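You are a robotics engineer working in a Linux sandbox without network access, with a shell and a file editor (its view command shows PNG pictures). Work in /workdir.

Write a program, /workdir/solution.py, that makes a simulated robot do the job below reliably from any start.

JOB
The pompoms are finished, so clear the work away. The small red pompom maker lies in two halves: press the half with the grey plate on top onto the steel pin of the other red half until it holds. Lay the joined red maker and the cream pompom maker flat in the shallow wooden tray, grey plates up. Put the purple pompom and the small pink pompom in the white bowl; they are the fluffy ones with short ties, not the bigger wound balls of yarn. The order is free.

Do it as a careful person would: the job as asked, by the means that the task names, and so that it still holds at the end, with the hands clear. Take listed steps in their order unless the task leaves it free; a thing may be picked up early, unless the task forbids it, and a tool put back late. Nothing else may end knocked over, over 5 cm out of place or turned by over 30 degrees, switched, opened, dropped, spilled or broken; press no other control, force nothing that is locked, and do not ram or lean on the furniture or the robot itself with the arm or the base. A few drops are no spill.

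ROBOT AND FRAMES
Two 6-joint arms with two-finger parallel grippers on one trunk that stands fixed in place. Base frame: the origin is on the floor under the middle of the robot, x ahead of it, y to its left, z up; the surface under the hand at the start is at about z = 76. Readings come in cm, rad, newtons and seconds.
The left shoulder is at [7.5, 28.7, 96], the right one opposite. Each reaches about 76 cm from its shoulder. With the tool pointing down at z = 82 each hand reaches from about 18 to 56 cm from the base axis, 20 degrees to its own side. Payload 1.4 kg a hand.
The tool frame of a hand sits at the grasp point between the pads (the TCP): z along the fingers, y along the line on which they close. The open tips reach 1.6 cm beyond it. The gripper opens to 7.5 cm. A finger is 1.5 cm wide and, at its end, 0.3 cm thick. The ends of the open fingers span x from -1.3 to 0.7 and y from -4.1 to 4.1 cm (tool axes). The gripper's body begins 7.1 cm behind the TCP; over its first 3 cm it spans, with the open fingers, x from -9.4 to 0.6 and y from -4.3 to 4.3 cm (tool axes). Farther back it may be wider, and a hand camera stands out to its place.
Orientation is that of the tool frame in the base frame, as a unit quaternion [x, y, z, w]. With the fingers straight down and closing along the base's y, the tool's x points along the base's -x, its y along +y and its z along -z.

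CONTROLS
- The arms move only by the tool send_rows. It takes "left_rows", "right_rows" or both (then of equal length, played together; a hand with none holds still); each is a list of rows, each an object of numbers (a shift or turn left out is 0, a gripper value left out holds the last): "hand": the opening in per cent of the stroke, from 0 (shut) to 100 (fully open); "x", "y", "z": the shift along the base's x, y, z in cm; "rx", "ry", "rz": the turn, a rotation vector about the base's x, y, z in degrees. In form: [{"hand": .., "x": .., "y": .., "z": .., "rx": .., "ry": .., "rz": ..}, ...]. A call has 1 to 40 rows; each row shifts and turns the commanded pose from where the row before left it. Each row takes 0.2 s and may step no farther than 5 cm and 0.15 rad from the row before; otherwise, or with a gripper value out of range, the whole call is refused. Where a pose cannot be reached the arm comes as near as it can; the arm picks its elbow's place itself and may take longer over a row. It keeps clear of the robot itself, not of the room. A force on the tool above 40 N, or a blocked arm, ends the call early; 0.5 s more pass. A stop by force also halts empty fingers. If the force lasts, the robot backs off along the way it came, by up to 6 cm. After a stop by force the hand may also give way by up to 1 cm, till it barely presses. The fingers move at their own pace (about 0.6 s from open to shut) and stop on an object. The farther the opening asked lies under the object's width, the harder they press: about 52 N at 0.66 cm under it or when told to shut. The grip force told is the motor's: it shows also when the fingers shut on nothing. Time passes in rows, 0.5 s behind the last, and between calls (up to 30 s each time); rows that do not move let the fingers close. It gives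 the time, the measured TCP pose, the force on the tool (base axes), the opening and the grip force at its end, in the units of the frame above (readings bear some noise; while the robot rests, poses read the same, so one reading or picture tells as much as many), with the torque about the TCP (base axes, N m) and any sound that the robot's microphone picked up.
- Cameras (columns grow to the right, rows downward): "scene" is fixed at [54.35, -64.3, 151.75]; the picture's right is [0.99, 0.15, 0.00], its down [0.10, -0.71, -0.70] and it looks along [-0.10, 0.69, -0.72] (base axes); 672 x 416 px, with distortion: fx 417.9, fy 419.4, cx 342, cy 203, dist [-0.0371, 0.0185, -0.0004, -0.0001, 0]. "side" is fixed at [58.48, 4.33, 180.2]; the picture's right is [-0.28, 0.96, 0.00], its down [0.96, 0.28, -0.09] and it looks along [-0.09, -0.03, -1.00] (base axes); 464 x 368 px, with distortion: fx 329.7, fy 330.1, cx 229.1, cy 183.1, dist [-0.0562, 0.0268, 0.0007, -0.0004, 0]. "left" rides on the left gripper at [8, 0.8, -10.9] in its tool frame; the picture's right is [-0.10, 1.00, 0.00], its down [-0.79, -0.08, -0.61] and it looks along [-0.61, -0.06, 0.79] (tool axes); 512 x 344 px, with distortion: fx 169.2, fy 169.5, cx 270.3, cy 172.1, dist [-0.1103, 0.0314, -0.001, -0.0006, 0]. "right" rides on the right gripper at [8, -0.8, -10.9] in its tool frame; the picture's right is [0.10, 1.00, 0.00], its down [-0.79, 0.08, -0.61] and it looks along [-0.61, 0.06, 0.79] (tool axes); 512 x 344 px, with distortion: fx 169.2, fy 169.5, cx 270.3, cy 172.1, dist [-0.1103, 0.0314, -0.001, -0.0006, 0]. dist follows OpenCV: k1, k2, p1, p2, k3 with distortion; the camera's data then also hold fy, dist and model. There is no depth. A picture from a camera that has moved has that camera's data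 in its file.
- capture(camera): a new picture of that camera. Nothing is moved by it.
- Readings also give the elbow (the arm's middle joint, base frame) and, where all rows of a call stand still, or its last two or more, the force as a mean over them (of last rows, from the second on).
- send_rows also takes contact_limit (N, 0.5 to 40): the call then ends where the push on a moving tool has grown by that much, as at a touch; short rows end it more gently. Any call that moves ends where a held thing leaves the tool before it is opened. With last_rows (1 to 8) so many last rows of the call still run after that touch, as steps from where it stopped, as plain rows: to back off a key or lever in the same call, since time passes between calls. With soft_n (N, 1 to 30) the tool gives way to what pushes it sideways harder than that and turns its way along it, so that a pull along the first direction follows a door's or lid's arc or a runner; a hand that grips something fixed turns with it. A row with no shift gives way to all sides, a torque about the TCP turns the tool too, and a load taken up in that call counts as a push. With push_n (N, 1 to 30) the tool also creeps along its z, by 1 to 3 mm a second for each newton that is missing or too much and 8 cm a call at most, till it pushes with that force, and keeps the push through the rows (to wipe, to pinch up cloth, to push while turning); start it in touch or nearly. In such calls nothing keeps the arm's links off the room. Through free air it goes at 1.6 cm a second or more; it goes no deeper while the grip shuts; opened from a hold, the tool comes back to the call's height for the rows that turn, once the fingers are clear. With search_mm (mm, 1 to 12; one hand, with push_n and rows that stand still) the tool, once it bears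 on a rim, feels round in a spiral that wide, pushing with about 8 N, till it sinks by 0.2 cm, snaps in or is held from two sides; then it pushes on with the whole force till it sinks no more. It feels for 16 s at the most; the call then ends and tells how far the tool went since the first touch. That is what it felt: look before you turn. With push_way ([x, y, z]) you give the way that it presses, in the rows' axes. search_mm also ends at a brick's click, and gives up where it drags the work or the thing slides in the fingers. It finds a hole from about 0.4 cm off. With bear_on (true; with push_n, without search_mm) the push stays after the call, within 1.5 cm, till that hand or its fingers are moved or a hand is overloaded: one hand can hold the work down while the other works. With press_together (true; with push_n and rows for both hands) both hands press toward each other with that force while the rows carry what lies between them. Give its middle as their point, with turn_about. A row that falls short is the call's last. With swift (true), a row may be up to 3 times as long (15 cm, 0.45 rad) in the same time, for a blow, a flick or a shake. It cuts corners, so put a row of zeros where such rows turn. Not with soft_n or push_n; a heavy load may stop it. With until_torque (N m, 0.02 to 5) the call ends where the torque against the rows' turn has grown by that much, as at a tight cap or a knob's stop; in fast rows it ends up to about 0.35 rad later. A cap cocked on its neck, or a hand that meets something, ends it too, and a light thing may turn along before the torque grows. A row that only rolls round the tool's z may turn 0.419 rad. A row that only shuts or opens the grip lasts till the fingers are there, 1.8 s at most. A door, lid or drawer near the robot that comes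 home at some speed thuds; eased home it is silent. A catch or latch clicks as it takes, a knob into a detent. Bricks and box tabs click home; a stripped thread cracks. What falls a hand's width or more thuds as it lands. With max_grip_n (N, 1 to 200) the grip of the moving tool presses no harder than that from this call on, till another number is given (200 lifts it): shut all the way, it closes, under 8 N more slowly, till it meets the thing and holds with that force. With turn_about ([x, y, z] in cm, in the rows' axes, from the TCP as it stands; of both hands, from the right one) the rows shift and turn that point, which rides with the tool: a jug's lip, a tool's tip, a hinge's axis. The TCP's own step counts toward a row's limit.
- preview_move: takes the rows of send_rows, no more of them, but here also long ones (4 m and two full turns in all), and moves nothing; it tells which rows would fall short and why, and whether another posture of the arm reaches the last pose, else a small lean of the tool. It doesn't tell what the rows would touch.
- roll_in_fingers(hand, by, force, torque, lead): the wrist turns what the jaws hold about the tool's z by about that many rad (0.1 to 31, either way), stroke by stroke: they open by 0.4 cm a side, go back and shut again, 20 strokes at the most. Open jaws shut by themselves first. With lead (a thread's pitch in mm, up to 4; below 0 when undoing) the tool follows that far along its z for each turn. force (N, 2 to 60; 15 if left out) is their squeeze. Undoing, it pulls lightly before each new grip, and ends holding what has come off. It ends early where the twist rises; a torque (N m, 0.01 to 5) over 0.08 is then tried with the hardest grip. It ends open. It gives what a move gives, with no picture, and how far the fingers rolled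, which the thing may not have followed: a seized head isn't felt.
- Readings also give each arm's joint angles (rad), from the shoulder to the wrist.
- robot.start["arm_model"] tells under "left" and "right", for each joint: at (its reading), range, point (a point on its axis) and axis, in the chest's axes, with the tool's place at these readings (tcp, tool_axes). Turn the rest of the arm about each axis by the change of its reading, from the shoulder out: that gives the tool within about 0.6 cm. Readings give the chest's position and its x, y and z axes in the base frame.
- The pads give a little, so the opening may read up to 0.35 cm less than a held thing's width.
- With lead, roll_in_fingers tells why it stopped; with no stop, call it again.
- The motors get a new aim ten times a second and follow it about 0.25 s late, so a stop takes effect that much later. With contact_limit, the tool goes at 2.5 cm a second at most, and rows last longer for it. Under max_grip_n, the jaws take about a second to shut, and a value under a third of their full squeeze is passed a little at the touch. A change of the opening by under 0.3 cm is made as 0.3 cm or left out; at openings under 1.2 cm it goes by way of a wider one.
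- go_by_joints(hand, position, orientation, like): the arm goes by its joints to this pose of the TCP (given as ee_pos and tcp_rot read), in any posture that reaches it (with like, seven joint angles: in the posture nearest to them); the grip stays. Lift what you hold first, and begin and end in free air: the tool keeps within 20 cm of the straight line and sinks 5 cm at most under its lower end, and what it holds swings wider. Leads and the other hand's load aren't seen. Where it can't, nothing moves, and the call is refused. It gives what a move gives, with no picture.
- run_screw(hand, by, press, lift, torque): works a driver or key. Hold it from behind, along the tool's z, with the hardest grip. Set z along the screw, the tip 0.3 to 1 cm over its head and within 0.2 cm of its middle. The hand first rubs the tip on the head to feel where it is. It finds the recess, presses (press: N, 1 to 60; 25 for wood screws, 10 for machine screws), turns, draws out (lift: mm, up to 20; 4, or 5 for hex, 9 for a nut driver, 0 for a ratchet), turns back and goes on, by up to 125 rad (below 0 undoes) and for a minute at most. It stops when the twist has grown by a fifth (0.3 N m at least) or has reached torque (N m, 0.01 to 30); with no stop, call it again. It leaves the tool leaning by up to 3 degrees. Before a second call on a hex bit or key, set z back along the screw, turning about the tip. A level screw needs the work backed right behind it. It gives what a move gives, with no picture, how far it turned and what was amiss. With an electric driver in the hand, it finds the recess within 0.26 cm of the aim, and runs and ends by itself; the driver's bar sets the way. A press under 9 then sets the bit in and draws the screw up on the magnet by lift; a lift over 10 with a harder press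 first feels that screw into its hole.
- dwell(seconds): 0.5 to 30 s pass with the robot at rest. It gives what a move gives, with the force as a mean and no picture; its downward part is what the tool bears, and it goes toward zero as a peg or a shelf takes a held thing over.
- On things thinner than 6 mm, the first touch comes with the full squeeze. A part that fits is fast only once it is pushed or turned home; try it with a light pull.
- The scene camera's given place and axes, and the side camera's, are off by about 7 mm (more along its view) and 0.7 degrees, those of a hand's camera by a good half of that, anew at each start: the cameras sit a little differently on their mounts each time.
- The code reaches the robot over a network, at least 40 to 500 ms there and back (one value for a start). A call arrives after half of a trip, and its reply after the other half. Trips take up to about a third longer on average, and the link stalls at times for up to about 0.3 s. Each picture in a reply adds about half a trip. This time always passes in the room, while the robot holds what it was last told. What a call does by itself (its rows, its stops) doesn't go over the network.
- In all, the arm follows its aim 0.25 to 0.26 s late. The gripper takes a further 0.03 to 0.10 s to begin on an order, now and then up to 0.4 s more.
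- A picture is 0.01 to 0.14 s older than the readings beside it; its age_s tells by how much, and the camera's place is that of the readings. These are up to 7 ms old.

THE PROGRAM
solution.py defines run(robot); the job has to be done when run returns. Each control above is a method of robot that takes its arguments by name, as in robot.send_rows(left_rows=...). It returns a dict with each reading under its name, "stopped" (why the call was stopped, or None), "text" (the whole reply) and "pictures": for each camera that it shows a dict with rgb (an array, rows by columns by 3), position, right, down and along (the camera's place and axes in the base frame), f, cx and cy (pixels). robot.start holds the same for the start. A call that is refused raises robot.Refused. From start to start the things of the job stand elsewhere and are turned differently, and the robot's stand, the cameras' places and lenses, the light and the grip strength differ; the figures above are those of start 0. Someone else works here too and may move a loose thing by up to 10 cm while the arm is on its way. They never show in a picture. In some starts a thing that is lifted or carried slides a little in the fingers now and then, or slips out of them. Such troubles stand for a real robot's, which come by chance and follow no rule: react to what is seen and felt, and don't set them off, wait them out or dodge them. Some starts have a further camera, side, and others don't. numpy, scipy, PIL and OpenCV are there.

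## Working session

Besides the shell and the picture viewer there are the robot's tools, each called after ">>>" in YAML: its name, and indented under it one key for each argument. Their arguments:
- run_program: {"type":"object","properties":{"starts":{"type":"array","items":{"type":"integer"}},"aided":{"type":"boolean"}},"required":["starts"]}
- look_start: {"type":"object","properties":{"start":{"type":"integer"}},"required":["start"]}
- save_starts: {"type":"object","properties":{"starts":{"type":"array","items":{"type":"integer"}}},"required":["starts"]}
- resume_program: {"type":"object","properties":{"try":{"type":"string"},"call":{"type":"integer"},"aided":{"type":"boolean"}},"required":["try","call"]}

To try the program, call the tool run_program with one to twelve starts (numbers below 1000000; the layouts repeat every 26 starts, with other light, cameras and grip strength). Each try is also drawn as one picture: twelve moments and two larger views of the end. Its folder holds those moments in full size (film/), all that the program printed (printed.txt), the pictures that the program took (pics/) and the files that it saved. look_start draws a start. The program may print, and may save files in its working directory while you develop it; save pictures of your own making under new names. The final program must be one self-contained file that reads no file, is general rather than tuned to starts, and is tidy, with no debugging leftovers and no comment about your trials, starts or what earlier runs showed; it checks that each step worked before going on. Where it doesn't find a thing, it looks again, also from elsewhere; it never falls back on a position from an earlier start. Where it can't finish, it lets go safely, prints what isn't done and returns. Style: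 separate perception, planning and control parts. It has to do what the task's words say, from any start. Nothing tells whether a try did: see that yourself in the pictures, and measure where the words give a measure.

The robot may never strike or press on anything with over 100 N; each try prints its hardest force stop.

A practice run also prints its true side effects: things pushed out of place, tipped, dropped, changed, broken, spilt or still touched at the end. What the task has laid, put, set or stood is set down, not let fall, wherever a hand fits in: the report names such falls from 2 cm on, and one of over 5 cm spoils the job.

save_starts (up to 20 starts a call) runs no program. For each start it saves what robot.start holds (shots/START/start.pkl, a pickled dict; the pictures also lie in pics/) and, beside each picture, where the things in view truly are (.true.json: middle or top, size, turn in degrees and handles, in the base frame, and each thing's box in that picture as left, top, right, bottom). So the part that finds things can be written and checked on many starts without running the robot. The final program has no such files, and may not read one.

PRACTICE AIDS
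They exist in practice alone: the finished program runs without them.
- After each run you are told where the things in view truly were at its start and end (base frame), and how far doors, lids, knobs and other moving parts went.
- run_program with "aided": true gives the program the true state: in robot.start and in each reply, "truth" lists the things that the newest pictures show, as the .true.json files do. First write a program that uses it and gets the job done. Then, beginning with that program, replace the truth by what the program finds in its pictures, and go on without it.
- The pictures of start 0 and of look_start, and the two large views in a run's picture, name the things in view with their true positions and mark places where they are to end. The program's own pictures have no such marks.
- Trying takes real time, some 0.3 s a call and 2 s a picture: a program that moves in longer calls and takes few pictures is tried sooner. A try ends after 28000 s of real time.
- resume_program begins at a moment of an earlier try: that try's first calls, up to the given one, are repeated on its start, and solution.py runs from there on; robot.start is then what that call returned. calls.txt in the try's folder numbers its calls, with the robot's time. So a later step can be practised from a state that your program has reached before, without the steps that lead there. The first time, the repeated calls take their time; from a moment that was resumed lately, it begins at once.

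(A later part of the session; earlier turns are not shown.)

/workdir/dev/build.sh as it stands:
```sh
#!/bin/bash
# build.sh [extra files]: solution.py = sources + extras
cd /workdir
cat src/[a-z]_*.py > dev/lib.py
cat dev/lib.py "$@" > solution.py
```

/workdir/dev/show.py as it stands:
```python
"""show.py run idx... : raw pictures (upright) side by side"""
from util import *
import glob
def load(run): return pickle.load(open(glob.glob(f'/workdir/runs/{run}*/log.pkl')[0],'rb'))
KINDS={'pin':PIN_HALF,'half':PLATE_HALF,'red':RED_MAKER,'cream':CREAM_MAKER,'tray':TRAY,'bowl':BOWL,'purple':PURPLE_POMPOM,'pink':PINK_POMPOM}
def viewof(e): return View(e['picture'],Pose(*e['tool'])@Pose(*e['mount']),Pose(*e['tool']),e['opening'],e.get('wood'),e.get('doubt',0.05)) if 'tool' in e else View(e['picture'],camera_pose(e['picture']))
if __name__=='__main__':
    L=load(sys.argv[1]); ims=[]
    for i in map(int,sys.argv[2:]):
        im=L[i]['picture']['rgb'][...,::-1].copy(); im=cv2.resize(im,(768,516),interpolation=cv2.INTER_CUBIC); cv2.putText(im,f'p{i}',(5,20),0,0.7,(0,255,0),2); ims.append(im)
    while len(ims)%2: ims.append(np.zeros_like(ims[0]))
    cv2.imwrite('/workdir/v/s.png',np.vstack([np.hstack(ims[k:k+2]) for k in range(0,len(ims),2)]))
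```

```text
truly, at the end (base frame, cm): wooden tray top [32.1, 37.0, 76.3], turned 116.0 degrees; pompom middle [61.7, -22.2, 79.6]; bowl top [60.0, -22.1, 76.8], turned 24.0 degrees; pompom middle [56.6, -22.2, 79.6]; pompom maker half middle [29.3, 42.6, 78.9], turned -35.0 degrees; red second upper arch middle [29.4, 43.3, 78.6], turned to 0.0 degrees (shut 0.0, open 180.0); red first upper arch middle [29.2, 41.8, 78.6], turned to 0.0 degrees (shut 0.0, open 180.0); red second lower arch middle [29.2, 41.8, 77.5], turned to 0.0 degrees (shut 0.0, open 180.0); wooden tray middle [32.1, 37.0, 77.5], turned 116.0 degrees; pompom maker half middle [34.5, 31.7, 78.9], turned 55.0 degrees; cream second upper arch middle [33.4, 32.0, 78.5], turned to 0.0 degrees (shut 0.0, open 180.0); cream second lower arch middle [33.4, 32.0, 77.6], turned to 0.0 degrees (shut 0.0, open 180.0); cream first upper arch middle [35.6, 31.3, 78.5], turned to 0.0 degrees (shut 0.0, open 180.0); cream first lower arch middle [35.6, 31.3, 77.6], turned to 0.0 degrees (shut 0.0, open 180.0); index card middle [52.5, -55.5, 76.1], turned -87.0 degrees; orange first upper arch middle [54.9, 50.4, 78.1], turned to 0.0 degrees (shut 0.0, open 180.0)
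truly, parts that move: red first upper arch turns from 0 (shut) to 180 (open) degrees: 0 at the start, 0 to 0 on the way, 0 at the end; red second upper arch turns from 0 (shut) to 180 (open) degrees: 0 at the start, 0 to 0 on the way, 0 at the end; red second lower arch turns from 0 (shut) to 180 (open) degrees: 0 at the start, 0 to 0 on the way, 0 at the end; red first lower arch turns from 0 (shut) to 180 (open) degrees: 0 at the start, 0 to 0 on the way, 0 at the end; cream first upper arch turns from 0 (shut) to 180 (open) degrees: 0 at the start, 0 to 0 on the way, 0 at the end; cream first lower arch turns from 0 (shut) to 180 (open) degrees: 0 at the start, 0 to 0 on the way, 0 at the end; cream second upper arch turns from 0 (shut) to 180 (open) degrees: 0 at the start, 0 to 0 on the way, 0 at the end; cream second lower arch turns from 0 (shut) to 180 (open) degrees: 0 at the start, 0 to 0 on the way, 0 at the end
Done: both makers lie in the tray and both pompoms in the bowl.

start 695714: the program ran to its end; ended at 674 s after 387 calls; force stops 0; side effects: none; picture: runs/029_start695714/film.png
truly, at the start (base frame, cm): pompom maker middle [36.1, -0.2, 76.8], turned 121.0 degrees; wooden tray top [41.3, 24.5, 76.3], turned 156.0 degrees; pompom middle [70.9, -5.2, 78.6]; bowl top [63.8, -27.1, 76.8], turned -73.0 degrees; pompom middle [58.3, 15.0, 78.0]; red second lower arch middle [35.7, -0.8, 77.1], turned to 0.0 degrees (shut 0.0, open 180.0); red first lower arch middle [36.5, 0.4, 77.1], turned to 0.0 degrees (shut 0.0, open 180.0); wooden tray middle [41.3, 24.5, 77.5], turned 156.0 degrees; pompom maker half middle [46.0, -17.0, 76.8], turned -90.0 degrees; red first upper arch middle [45.3, -17.3, 76.5], turned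 to 0.0 degrees (shut 0.0, open 180.0); red second upper arch middle [46.7, -16.7, 76.5], turned to 0.0 degrees (shut 0.0, open 180.0); cream first upper arch middle [60.9, 0.7, 78.1], turned to 0.0 degrees (shut 0.0, open 180.0); pompom maker half middle [62.0, 1.0, 78.5], turned -90.0 degrees; cream first lower arch middle [60.9, 0.7, 77.2], turned to 0.0 degrees (shut 0.0, open 180.0)
truly, at the end (base frame, cm): wooden tray top [41.2, 24.5, 76.3], turned 156.0 degrees; pompom middle [65.4, -27.4, 79.5]; bowl top [63.8, -27.1, 76.8], turned -73.0 degrees; pompom middle [60.4, -28.6, 80.1]; pompom maker half middle [36.2, 27.2, 78.9], turned -114.0 degrees; red first upper arch middle [35.4, 27.1, 78.6], turned to 0.0 degrees (shut 0.0, open 180.0); red second upper arch middle [37.0, 27.2, 78.6], turned to 0.0 degrees (shut 0.0, open 180.0); red second lower arch middle [35.4, 27.1, 77.5], turned to 0.0 degrees (shut 0.0, open 180.0); wooden tray middle [41.2, 24.5, 77.5], turned 156.0 degrees; pompom maker half middle [45.6, 21.4, 78.9], turned -68.0 degrees; cream first upper arch middle [44.7, 20.7, 78.5], turned to 0.0 degrees (shut 0.0, open 180.0); cream second upper arch middle [46.5, 22.1, 78.5], turned to 0.0 degrees (shut 0.0, open 180.0); cream first lower arch middle [44.7, 20.7, 77.6], turned to 0.0 degrees (shut 0.0, open 180.0); cream second lower arch middle [46.5, 22.1, 77.6], turned to 0.0 degrees (shut 0.0, open 180.0); orange first upper arch middle [59.9, 45.4, 78.1], turned to 0.0 degrees (shut 0.0, open 180.0); orange first lower arch middle [59.9, 45.4, 77.2], turned to 0.0 degrees (shut 0.0, open 180.0)
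truly, parts that move: red second lower arch turns from 0 (shut) to 180 (open) degrees: 0 at the start, 0 to 0 on the way, 0 at the end; red first lower arch turns from 0 (shut) to 180 (open) degrees: 0 at the start, 0 to 0 on the way, 0 at the end; red first upper arch turns from 0 (shut) to 180 (open) degrees: 0 at the start, 0 to 0 on the way, 0 at the end; red second upper arch turns from 0 (shut) to 180 (open) degrees: 0 at the start, 0 to 0 on the way, 0 at the end; cream first upper arch turns from 0 (shut) to 180 (open) degrees: 0 at the start, 0 to 0 on the way, 0 at the end; cream first lower arch turns from 0 (shut) to 180 (open) degrees: 0 at the start, 0 to 0 on the way, 0 at the end; orange first upper arch turns from 0 (shut) to 180 (open) degrees: 0 at the start, 0 to 0 on the way, 0 at the end; orange first lower arch turns from 0 (shut) to 180 (open) degrees: 0 at the start, 0 to 0 on the way, 0 at the end
Done: both makers lie in the tray and both pompoms in the bowl.

start 476484: the program ran to its end; ended at 646 s after 448 calls; force stops 0; side effects: none; picture: runs/029_start476484/film.png
truly, at the start (base frame, cm): pompom maker middle [41.5, -2.2, 76.8], turned -22.0 degrees; wooden tray top [42.0, 18.1, 76.3], turned -171.0 degrees; pompom middle [70.9, -10.2, 78.6]; bowl top [66.4, -27.3, 76.8], turned 103.0 degrees; pompom middle [58.3, 10.0, 78.0]; red first lower arch middle [41.6, -3.0, 77.1], turned to 0.0 degrees (shut 0.0, open 180.0); red second lower arch middle [41.4, -1.4, 77.1], turned to 0.0 degrees (shut 0.0, open 180.0); pompom maker half middle [46.0, -22.0, 76.8], turned -90.0 degrees; red first upper arch middle [45.3, -22.4, 76.5], turned to 0.0 degrees (shut 0.0, open 180.0); wooden tray middle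 [42.0, 18.1, 77.5], turned -171.0 degrees; red second upper arch middle [46.7, -21.7, 76.5], turned to 0.0 degrees (shut 0.0, open 180.0); cream first upper arch middle [60.9, -4.3, 78.1], turned to 0.0 degrees (shut 0.0, open 180.0); pompom maker half middle [62.0, -4.0, 78.5], turned -90.0 degrees; cream first lower arch middle [60.9, -4.3, 77.2], turned to 0.0 degrees (shut 0.0, open 180.0); cream second upper arch middle [63.1, -3.7, 78.1], turned to 0.0 degrees (shut 0.0, open 180.0); cream second lower arch middle [63.1, -3.7, 77.2], turned to 0.0 degrees (shut 0.0, open 180.0)
truly, at the end (base frame, cm): wooden tray top [42.0, 18.1, 76.3], turned -171.0 degrees; pompom middle [68.0, -27.3, 79.5]; bowl top [66.4, -27.3, 76.8], turned 103.0 degrees; pompom middle [63.1, -28.8, 79.8]; cream first upper arch middle [35.1, 17.5, 78.5], turned to 0.0 degrees (shut 0.0, open 180.0); pompom maker half middle [36.1, 17.1, 78.9], turned -127.0 degrees; cream first lower arch middle [35.1, 17.5, 77.6], turned to 0.0 degrees (shut 0.0, open 180.0); cream second upper arch middle [37.2, 16.7, 78.5], turned to 0.0 degrees (shut 0.0, open 180.0); cream second lower arch middle [37.2, 16.7, 77.6], turned to 0.0 degrees (shut 0.0, open 180.0); wooden tray middle [42.0, 18.1, 77.5], turned -171.0 degrees; red second upper arch middle [47.3, 19.4, 78.6], turned to 0.0 degrees (shut 0.0, open 180.0); pompom maker half middle [48.0, 19.1, 78.9], turned 39.0 degrees; red second lower arch middle [47.3, 19.2, 77.5], turned to 0.0 degrees (shut 0.0, open 180.0); orange first upper arch middle [59.9, 40.4, 78.1], turned to 0.0 degrees (shut 0.0, open 180.0); comb middle [57.5, 58.0, 76.2], turned -82.0 degrees; red first upper arch middle [48.7, 18.8, 78.6], turned to 0.0 degrees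 (shut 0.0, open 180.0)
truly, parts that move: red first lower arch turns from 0 (shut) to 180 (open) degrees: 0 at the start, 0 to 0 on the way, 0 at the end; red second lower arch turns from 0 (shut) to 180 (open) degrees: 0 at the start, 0 to 0 on the way, 0 at the end; red first upper arch turns from 0 (shut) to 180 (open) degrees: 0 at the start, 0 to 0 on the way, 0 at the end; red second upper arch turns from 0 (shut) to 180 (open) degrees: 0 at the start, 0 to 0 on the way, 0 at the end; cream first upper arch turns from 0 (shut) to 180 (open) degrees: 0 at the start, 0 to 0 on the way, 0 at the end; cream first lower arch turns from 0 (shut) to 180 (open) degrees: 0 at the start, 0 to 0 on the way, 0 at the end; cream second upper arch turns from 0 (shut) to 180 (open) degrees: 0 at the start, 0 to 0 on the way, 0 at the end; cream second lower arch turns from 0 (shut) to 180 (open) degrees: 0 at the start, 0 to 0 on the way, 0 at the end
Looking again: there is no good way to put the cream maker down.
Done: both makers lie in the tray and both pompoms in the bowl.

start 310501: the program ran to its end; ended at 595 s after 411 calls; force stops 0; side effects: none; picture: runs/029_start310501/film.png
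truly, at the start (base frame, cm): pompom maker middle [52.8, 4.7, 76.8], turned 95.0 degrees; wooden tray top [39.4, 25.9, 76.3], turned -127.0 degrees; pompom middle [70.9, -10.2, 78.6]; bowl top [72.1, -28.6, 76.8], turned -34.0 degrees; pompom middle [58.3, 10.0, 78.0]; pompom maker half middle [46.0, -22.0, 76.8], turned -90.0 degrees; red first upper arch middle [45.3, -22.4, 76.5], turned to 0.0 degrees (shut 0.0, open 180.0); red second upper arch middle [46.7, -21.7, 76.5], turned to 0.0 degrees (shut 0.0, open 180.0); wooden tray middle [39.4, 25.9, 77.5], turned -127.0 degrees; red second lower arch middle [52.2, 4.3, 77.1], turned to 0.0 degrees (shut 0.0, open 180.0); red first lower arch middle [53.4, 5.1, 77.1], turned to 0.0 degrees (shut 0.0, open 180.0); cream first upper arch middle [60.9, -4.3, 78.1], turned to 0.0 degrees (shut 0.0, open 180.0); pompom maker half middle [62.0, -4.0, 78.5], turned -90.0 degrees; cream first lower arch middle [60.9, -4.3, 77.2], turned to 0.0 degrees (shut 0.0, open 180.0); cream second upper arch middle [63.1, -3.7, 78.1], turned to 0.0 degrees (shut 0.0, open 180.0); cream second lower arch middle [63.1, -3.7, 77.2], turned to 0.0 degrees (shut 0.0, open 180.0)
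truly, at the end (base frame, cm): wooden tray top [39.4, 25.9, 76.3], turned -127.0 degrees; pompom maker middle [36.1, 21.6, 77.2], turned -66.0 degrees; pompom middle [73.5, -28.2, 79.7]; bowl top [72.1, -28.6, 76.8], turned -34.0 degrees; pompom middle [68.3, -29.0, 80.0]; pompom maker half middle [43.1, 31.0, 78.9], turned -97.0 degrees; red first upper arch middle [42.4, 30.8, 78.6], turned to 0.0 degrees (shut 0.0, open 180.0); red second upper arch middle [43.8, 31.3, 78.6], turned to 0.0 degrees (shut 0.0, open 180.0); red second lower arch middle [42.3, 30.8, 77.5], turned to 0.0 degrees (shut 0.0, open 180.0); red first lower arch middle [43.8, 31.2, 77.5], turned to 0.0 degrees (shut 0.0, open 180.0); wooden tray middle [39.4, 25.9, 77.5], turned -127.0 degrees; pompom maker half middle [36.1, 21.6, 78.9], turned -66.0 degrees; cream second upper arch middle [36.9, 22.3, 78.5], turned to 0.0 degrees (shut 0.0, open 180.0); cream first upper arch middle [35.2, 20.8, 78.5], turned to 0.0 degrees (shut 0.0, open 180.0); cream second lower arch middle [36.9, 22.3, 77.6], turned to 0.0 degrees (shut 0.0, open 180.0); cream first lower arch middle [35.2, 20.8, 77.6], turned to 0.0 degrees (shut 0.0, open 180.0)
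truly, parts that move: red first upper arch turns from 0 (shut) to 180 (open) degrees: 0 at the start, 0 to 0 on the way, 0 at the end; red second upper arch turns from 0 (shut) to 180 (open) degrees: 0 at the start, 0 to 0 on the way, 0 at the end; red second lower arch turns from 0 (shut) to 180 (open) degrees: 0 at the start, 0 to 0 on the way, 0 at the end; red first lower arch turns from 0 (shut) to 180 (open) degrees: 0 at the start, 0 to 0 on the way, 0 at the end; cream first upper arch turns from 0 (shut) to 180 (open) degrees: 0 at the start, 0 to 0 on the way, 0 at the end; cream first lower arch turns from 0 (shut) to 180 (open) degrees: 0 at the start, 0 to 0 on the way, 0 at the end; cream second upper arch turns from 0 (shut) to 180 (open) degrees: 0 at the start, 0 to 0 on the way, 0 at the end; cream second lower arch turns from 0 (shut) to 180 (open) degrees: 0 at the start, 0 to 0 on the way, 0 at the end
Done: both makers lie in the tray and both pompoms in the bowl.

start 663843: the program ran to its end; ended at 556 s after 336 calls; force stops 0; side effects: none; picture: runs/029_start663843/film.png
truly, at the start (base frame, cm): pompom maker middle [38.3, -10.1, 76.8], turned 74.0 degrees; wooden tray top [41.1, 34.6, 76.3], turned 75.0 degrees; pompom maker middle [62.0, 1.0, 76.8], turned -90.0 degrees; pompom middle [70.9, -5.2, 78.6]; bowl top [65.8, -23.9, 76.8], turned -85.0 degrees; pompom middle [58.3, 15.0, 78.0]; red second lower arch middle [37.6, -10.3, 77.1], turned to 0.0 degrees (shut 0.0, open 180.0); red first lower arch middle [39.0, -10.0, 77.1], turned to 0.0 degrees (shut 0.0, open 180.0); pompom maker half middle [46.0, -17.0, 76.8], turned -90.0 degrees; red first upper arch middle [45.3, -17.4, 76.5], turned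 to 0.0 degrees (shut 0.0, open 180.0); red second upper arch middle [46.7, -16.7, 76.5], turned to 0.0 degrees (shut 0.0, open 180.0); wooden tray middle [41.1, 34.6, 77.5], turned 75.0 degrees; cream first upper arch middle [60.9, 0.7, 78.1], turned to 0.0 degrees (shut 0.0, open 180.0); pompom maker half middle [62.0, 1.0, 78.5], turned -90.0 degrees; cream first lower arch middle [60.9, 0.7, 77.2], turned to 0.0 degrees (shut 0.0, open 180.0); cereal bowl middle [65.8, -23.9, 79.4], turned -85.0 degrees
truly, at the end (base frame, cm): wooden tray top [41.1, 34.6, 76.3], turned 75.0 degrees; pompom maker middle [40.0, 29.4, 77.2], turned 15.0 degrees; pompom middle [67.2, -23.1, 79.6]; bowl top [65.8, -23.9, 76.8], turned -85.0 degrees; pompom middle [62.2, -24.4, 80.3]; pompom maker half middle [42.6, 40.7, 78.9], turned -75.0 degrees; red first upper arch middle [42.1, 40.2, 78.6], turned to 0.0 degrees (shut 0.0, open 180.0); red second upper arch middle [43.2, 41.2, 78.6], turned to 0.0 degrees (shut 0.0, open 180.0); red first lower arch middle [42.0, 40.2, 77.5], turned to 0.0 degrees (shut 0.0, open 180.0); red second lower arch middle [43.2, 41.1, 77.5], turned to 0.0 degrees (shut 0.0, open 180.0); cream second upper arch middle [39.4, 30.3, 78.5], turned to 0.0 degrees (shut 0.0, open 180.0); wooden tray middle [41.1, 34.6, 77.5], turned 75.0 degrees; pompom maker half middle [40.0, 29.4, 78.9], turned 15.0 degrees; cream second lower arch middle [39.4, 30.3, 77.6], turned to 0.0 degrees (shut 0.0, open 180.0); cream first upper arch middle [40.6, 28.4, 78.5], turned to 0.0 degrees (shut 0.0, open 180.0); cream first lower arch middle [40.6, 28.4, 77.6], turned to 0.0 degrees (shut 0.0, open 180.0)
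truly, parts that move: red second lower arch turns from 0 (shut) to 180 (open) degrees: 0 at the start, 0 to 0 on the way, 0 at the end; red first lower arch turns from 0 (shut) to 180 (open) degrees: 0 at the start, 0 to 0 on the way, 0 at the end; red first upper arch turns from 0 (shut) to 180 (open) degrees: 0 at the start, 0 to 0 on the way, 0 at the end; red second upper arch turns from 0 (shut) to 180 (open) degrees: 0 at the start, 0 to 0 on the way, 0 at the end; cream first upper arch turns from 0 (shut) to 180 (open) degrees: 0 at the start, 0 to 0 on the way, 0 at the end; cream first lower arch turns from 0 (shut) to 180 (open) degrees: 0 at the start, 0 to 0 on the way, 0 at the end; orange first upper arch turns from 0 (shut) to 180 (open) degrees: 0 at the start, 0 to 0 on the way, 0 at the end; orange first lower arch turns from 0 (shut) to 180 (open) degrees: 0 at the start, 0 to 0 on the way, 0 at the end
Done: both makers lie in the tray and both pompoms in the bowl.

start 272212: the program ran to its end; ended at 544 s after 346 calls; force stops 0; side effects: none; picture: runs/029_start272212/film.png
truly, at the start (base frame, cm): pompom maker middle [35.6, -1.6, 76.8], turned -160.0 degrees; wooden tray top [38.9, 27.4, 76.3], turned 42.0 degrees; pompom middle [70.9, -5.2, 78.6]; bowl top [70.4, -21.7, 76.8], turned 83.0 degrees; pompom middle [58.3, 15.0, 78.0]; red first lower arch middle [35.0, -1.1, 77.1], turned to 0.0 degrees (shut 0.0, open 180.0); red second lower arch middle [36.2, -2.1, 77.1], turned to 0.0 degrees (shut 0.0, open 180.0); wooden tray middle [38.9, 27.4, 77.5], turned 42.0 degrees; pompom maker half middle [46.0, -17.0, 76.8], turned -90.0 degrees; red first upper arch middle [45.3, -17.3, 76.5], turned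 to 0.0 degrees (shut 0.0, open 180.0); red second upper arch middle [46.7, -16.7, 76.5], turned to 0.0 degrees (shut 0.0, open 180.0); cream first upper arch middle [60.9, 0.7, 78.1], turned to 0.0 degrees (shut 0.0, open 180.0); pompom maker half middle [62.0, 1.0, 78.5], turned -90.0 degrees; cream first lower arch middle [60.9, 0.7, 77.2], turned to 0.0 degrees (shut 0.0, open 180.0); pompom tie middle [63.0, 12.3, 76.4]; cream second upper arch middle [63.1, 1.3, 78.1], turned to 0.0 degrees (shut 0.0, open 180.0)
truly, at the end (base frame, cm): wooden tray top [38.9, 27.4, 76.3], turned 42.0 degrees; pompom middle [71.8, -21.9, 79.4]; bowl top [70.4, -21.7, 76.8], turned 83.0 degrees; pompom middle [66.7, -21.8, 80.0]; pompom maker half middle [43.4, 31.4, 78.9], turned 73.0 degrees; red second upper arch middle [42.7, 31.3, 78.6], turned to 0.0 degrees (shut 0.0, open 180.0); pompom maker half middle [35.0, 23.9, 78.9], turned -78.0 degrees; red first lower arch middle [42.7, 31.3, 77.5], turned to 0.0 degrees (shut 0.0, open 180.0); red first upper arch middle [44.2, 31.5, 78.6], turned to -0.0 degrees (shut 0.0, open 180.0); cream second upper arch middle [36.0, 24.4, 78.5], turned to 0.0 degrees (shut 0.0, open 180.0); cream first upper arch middle [34.0, 23.3, 78.5], turned to 0.0 degrees (shut 0.0, open 180.0); wooden tray middle [38.9, 27.4, 77.5], turned 42.0 degrees; red second lower arch middle [44.2, 31.5, 77.5], turned to 0.0 degrees (shut 0.0, open 180.0); cream second lower arch middle [36.0, 24.4, 77.6], turned to 0.0 degrees (shut 0.0, open 180.0); cream first lower arch middle [34.0, 23.3, 77.6], turned to 0.0 degrees (shut 0.0, open 180.0); orange first upper arch middle [59.9, 45.4, 78.1], turned to 0.0 degrees (shut 0.0, open 180.0)
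truly, parts that move: red first lower arch turns from 0 (shut) to 180 (open) degrees: 0 at the start, 0 to 0 on the way, 0 at the end; red second lower arch turns from 0 (shut) to 180 (open) degrees: 0 at the start, 0 to 0 on the way, 0 at the end; red first upper arch turns from 0 (shut) to 180 (open) degrees: 0 at the start, 0 to 0 on the way, -0 at the end; red second upper arch turns from 0 (shut) to 180 (open) degrees: 0 at the start, 0 to 0 on the way, 0 at the end; cream first upper arch turns from 0 (shut) to 180 (open) degrees: 0 at the start, 0 to 0 on the way, 0 at the end; cream first lower arch turns from 0 (shut) to 180 (open) degrees: 0 at the start, 0 to 0 on the way, 0 at the end; cream second upper arch turns from 0 (shut) to 180 (open) degrees: 0 at the start, 0 to 0 on the way, 0 at the end; orange first upper arch turns from 0 (shut) to 180 (open) degrees: 0 at the start, 0 to 0 on the way, 0 at the end
Done: both makers lie in the tray and both pompoms in the bowl.
```

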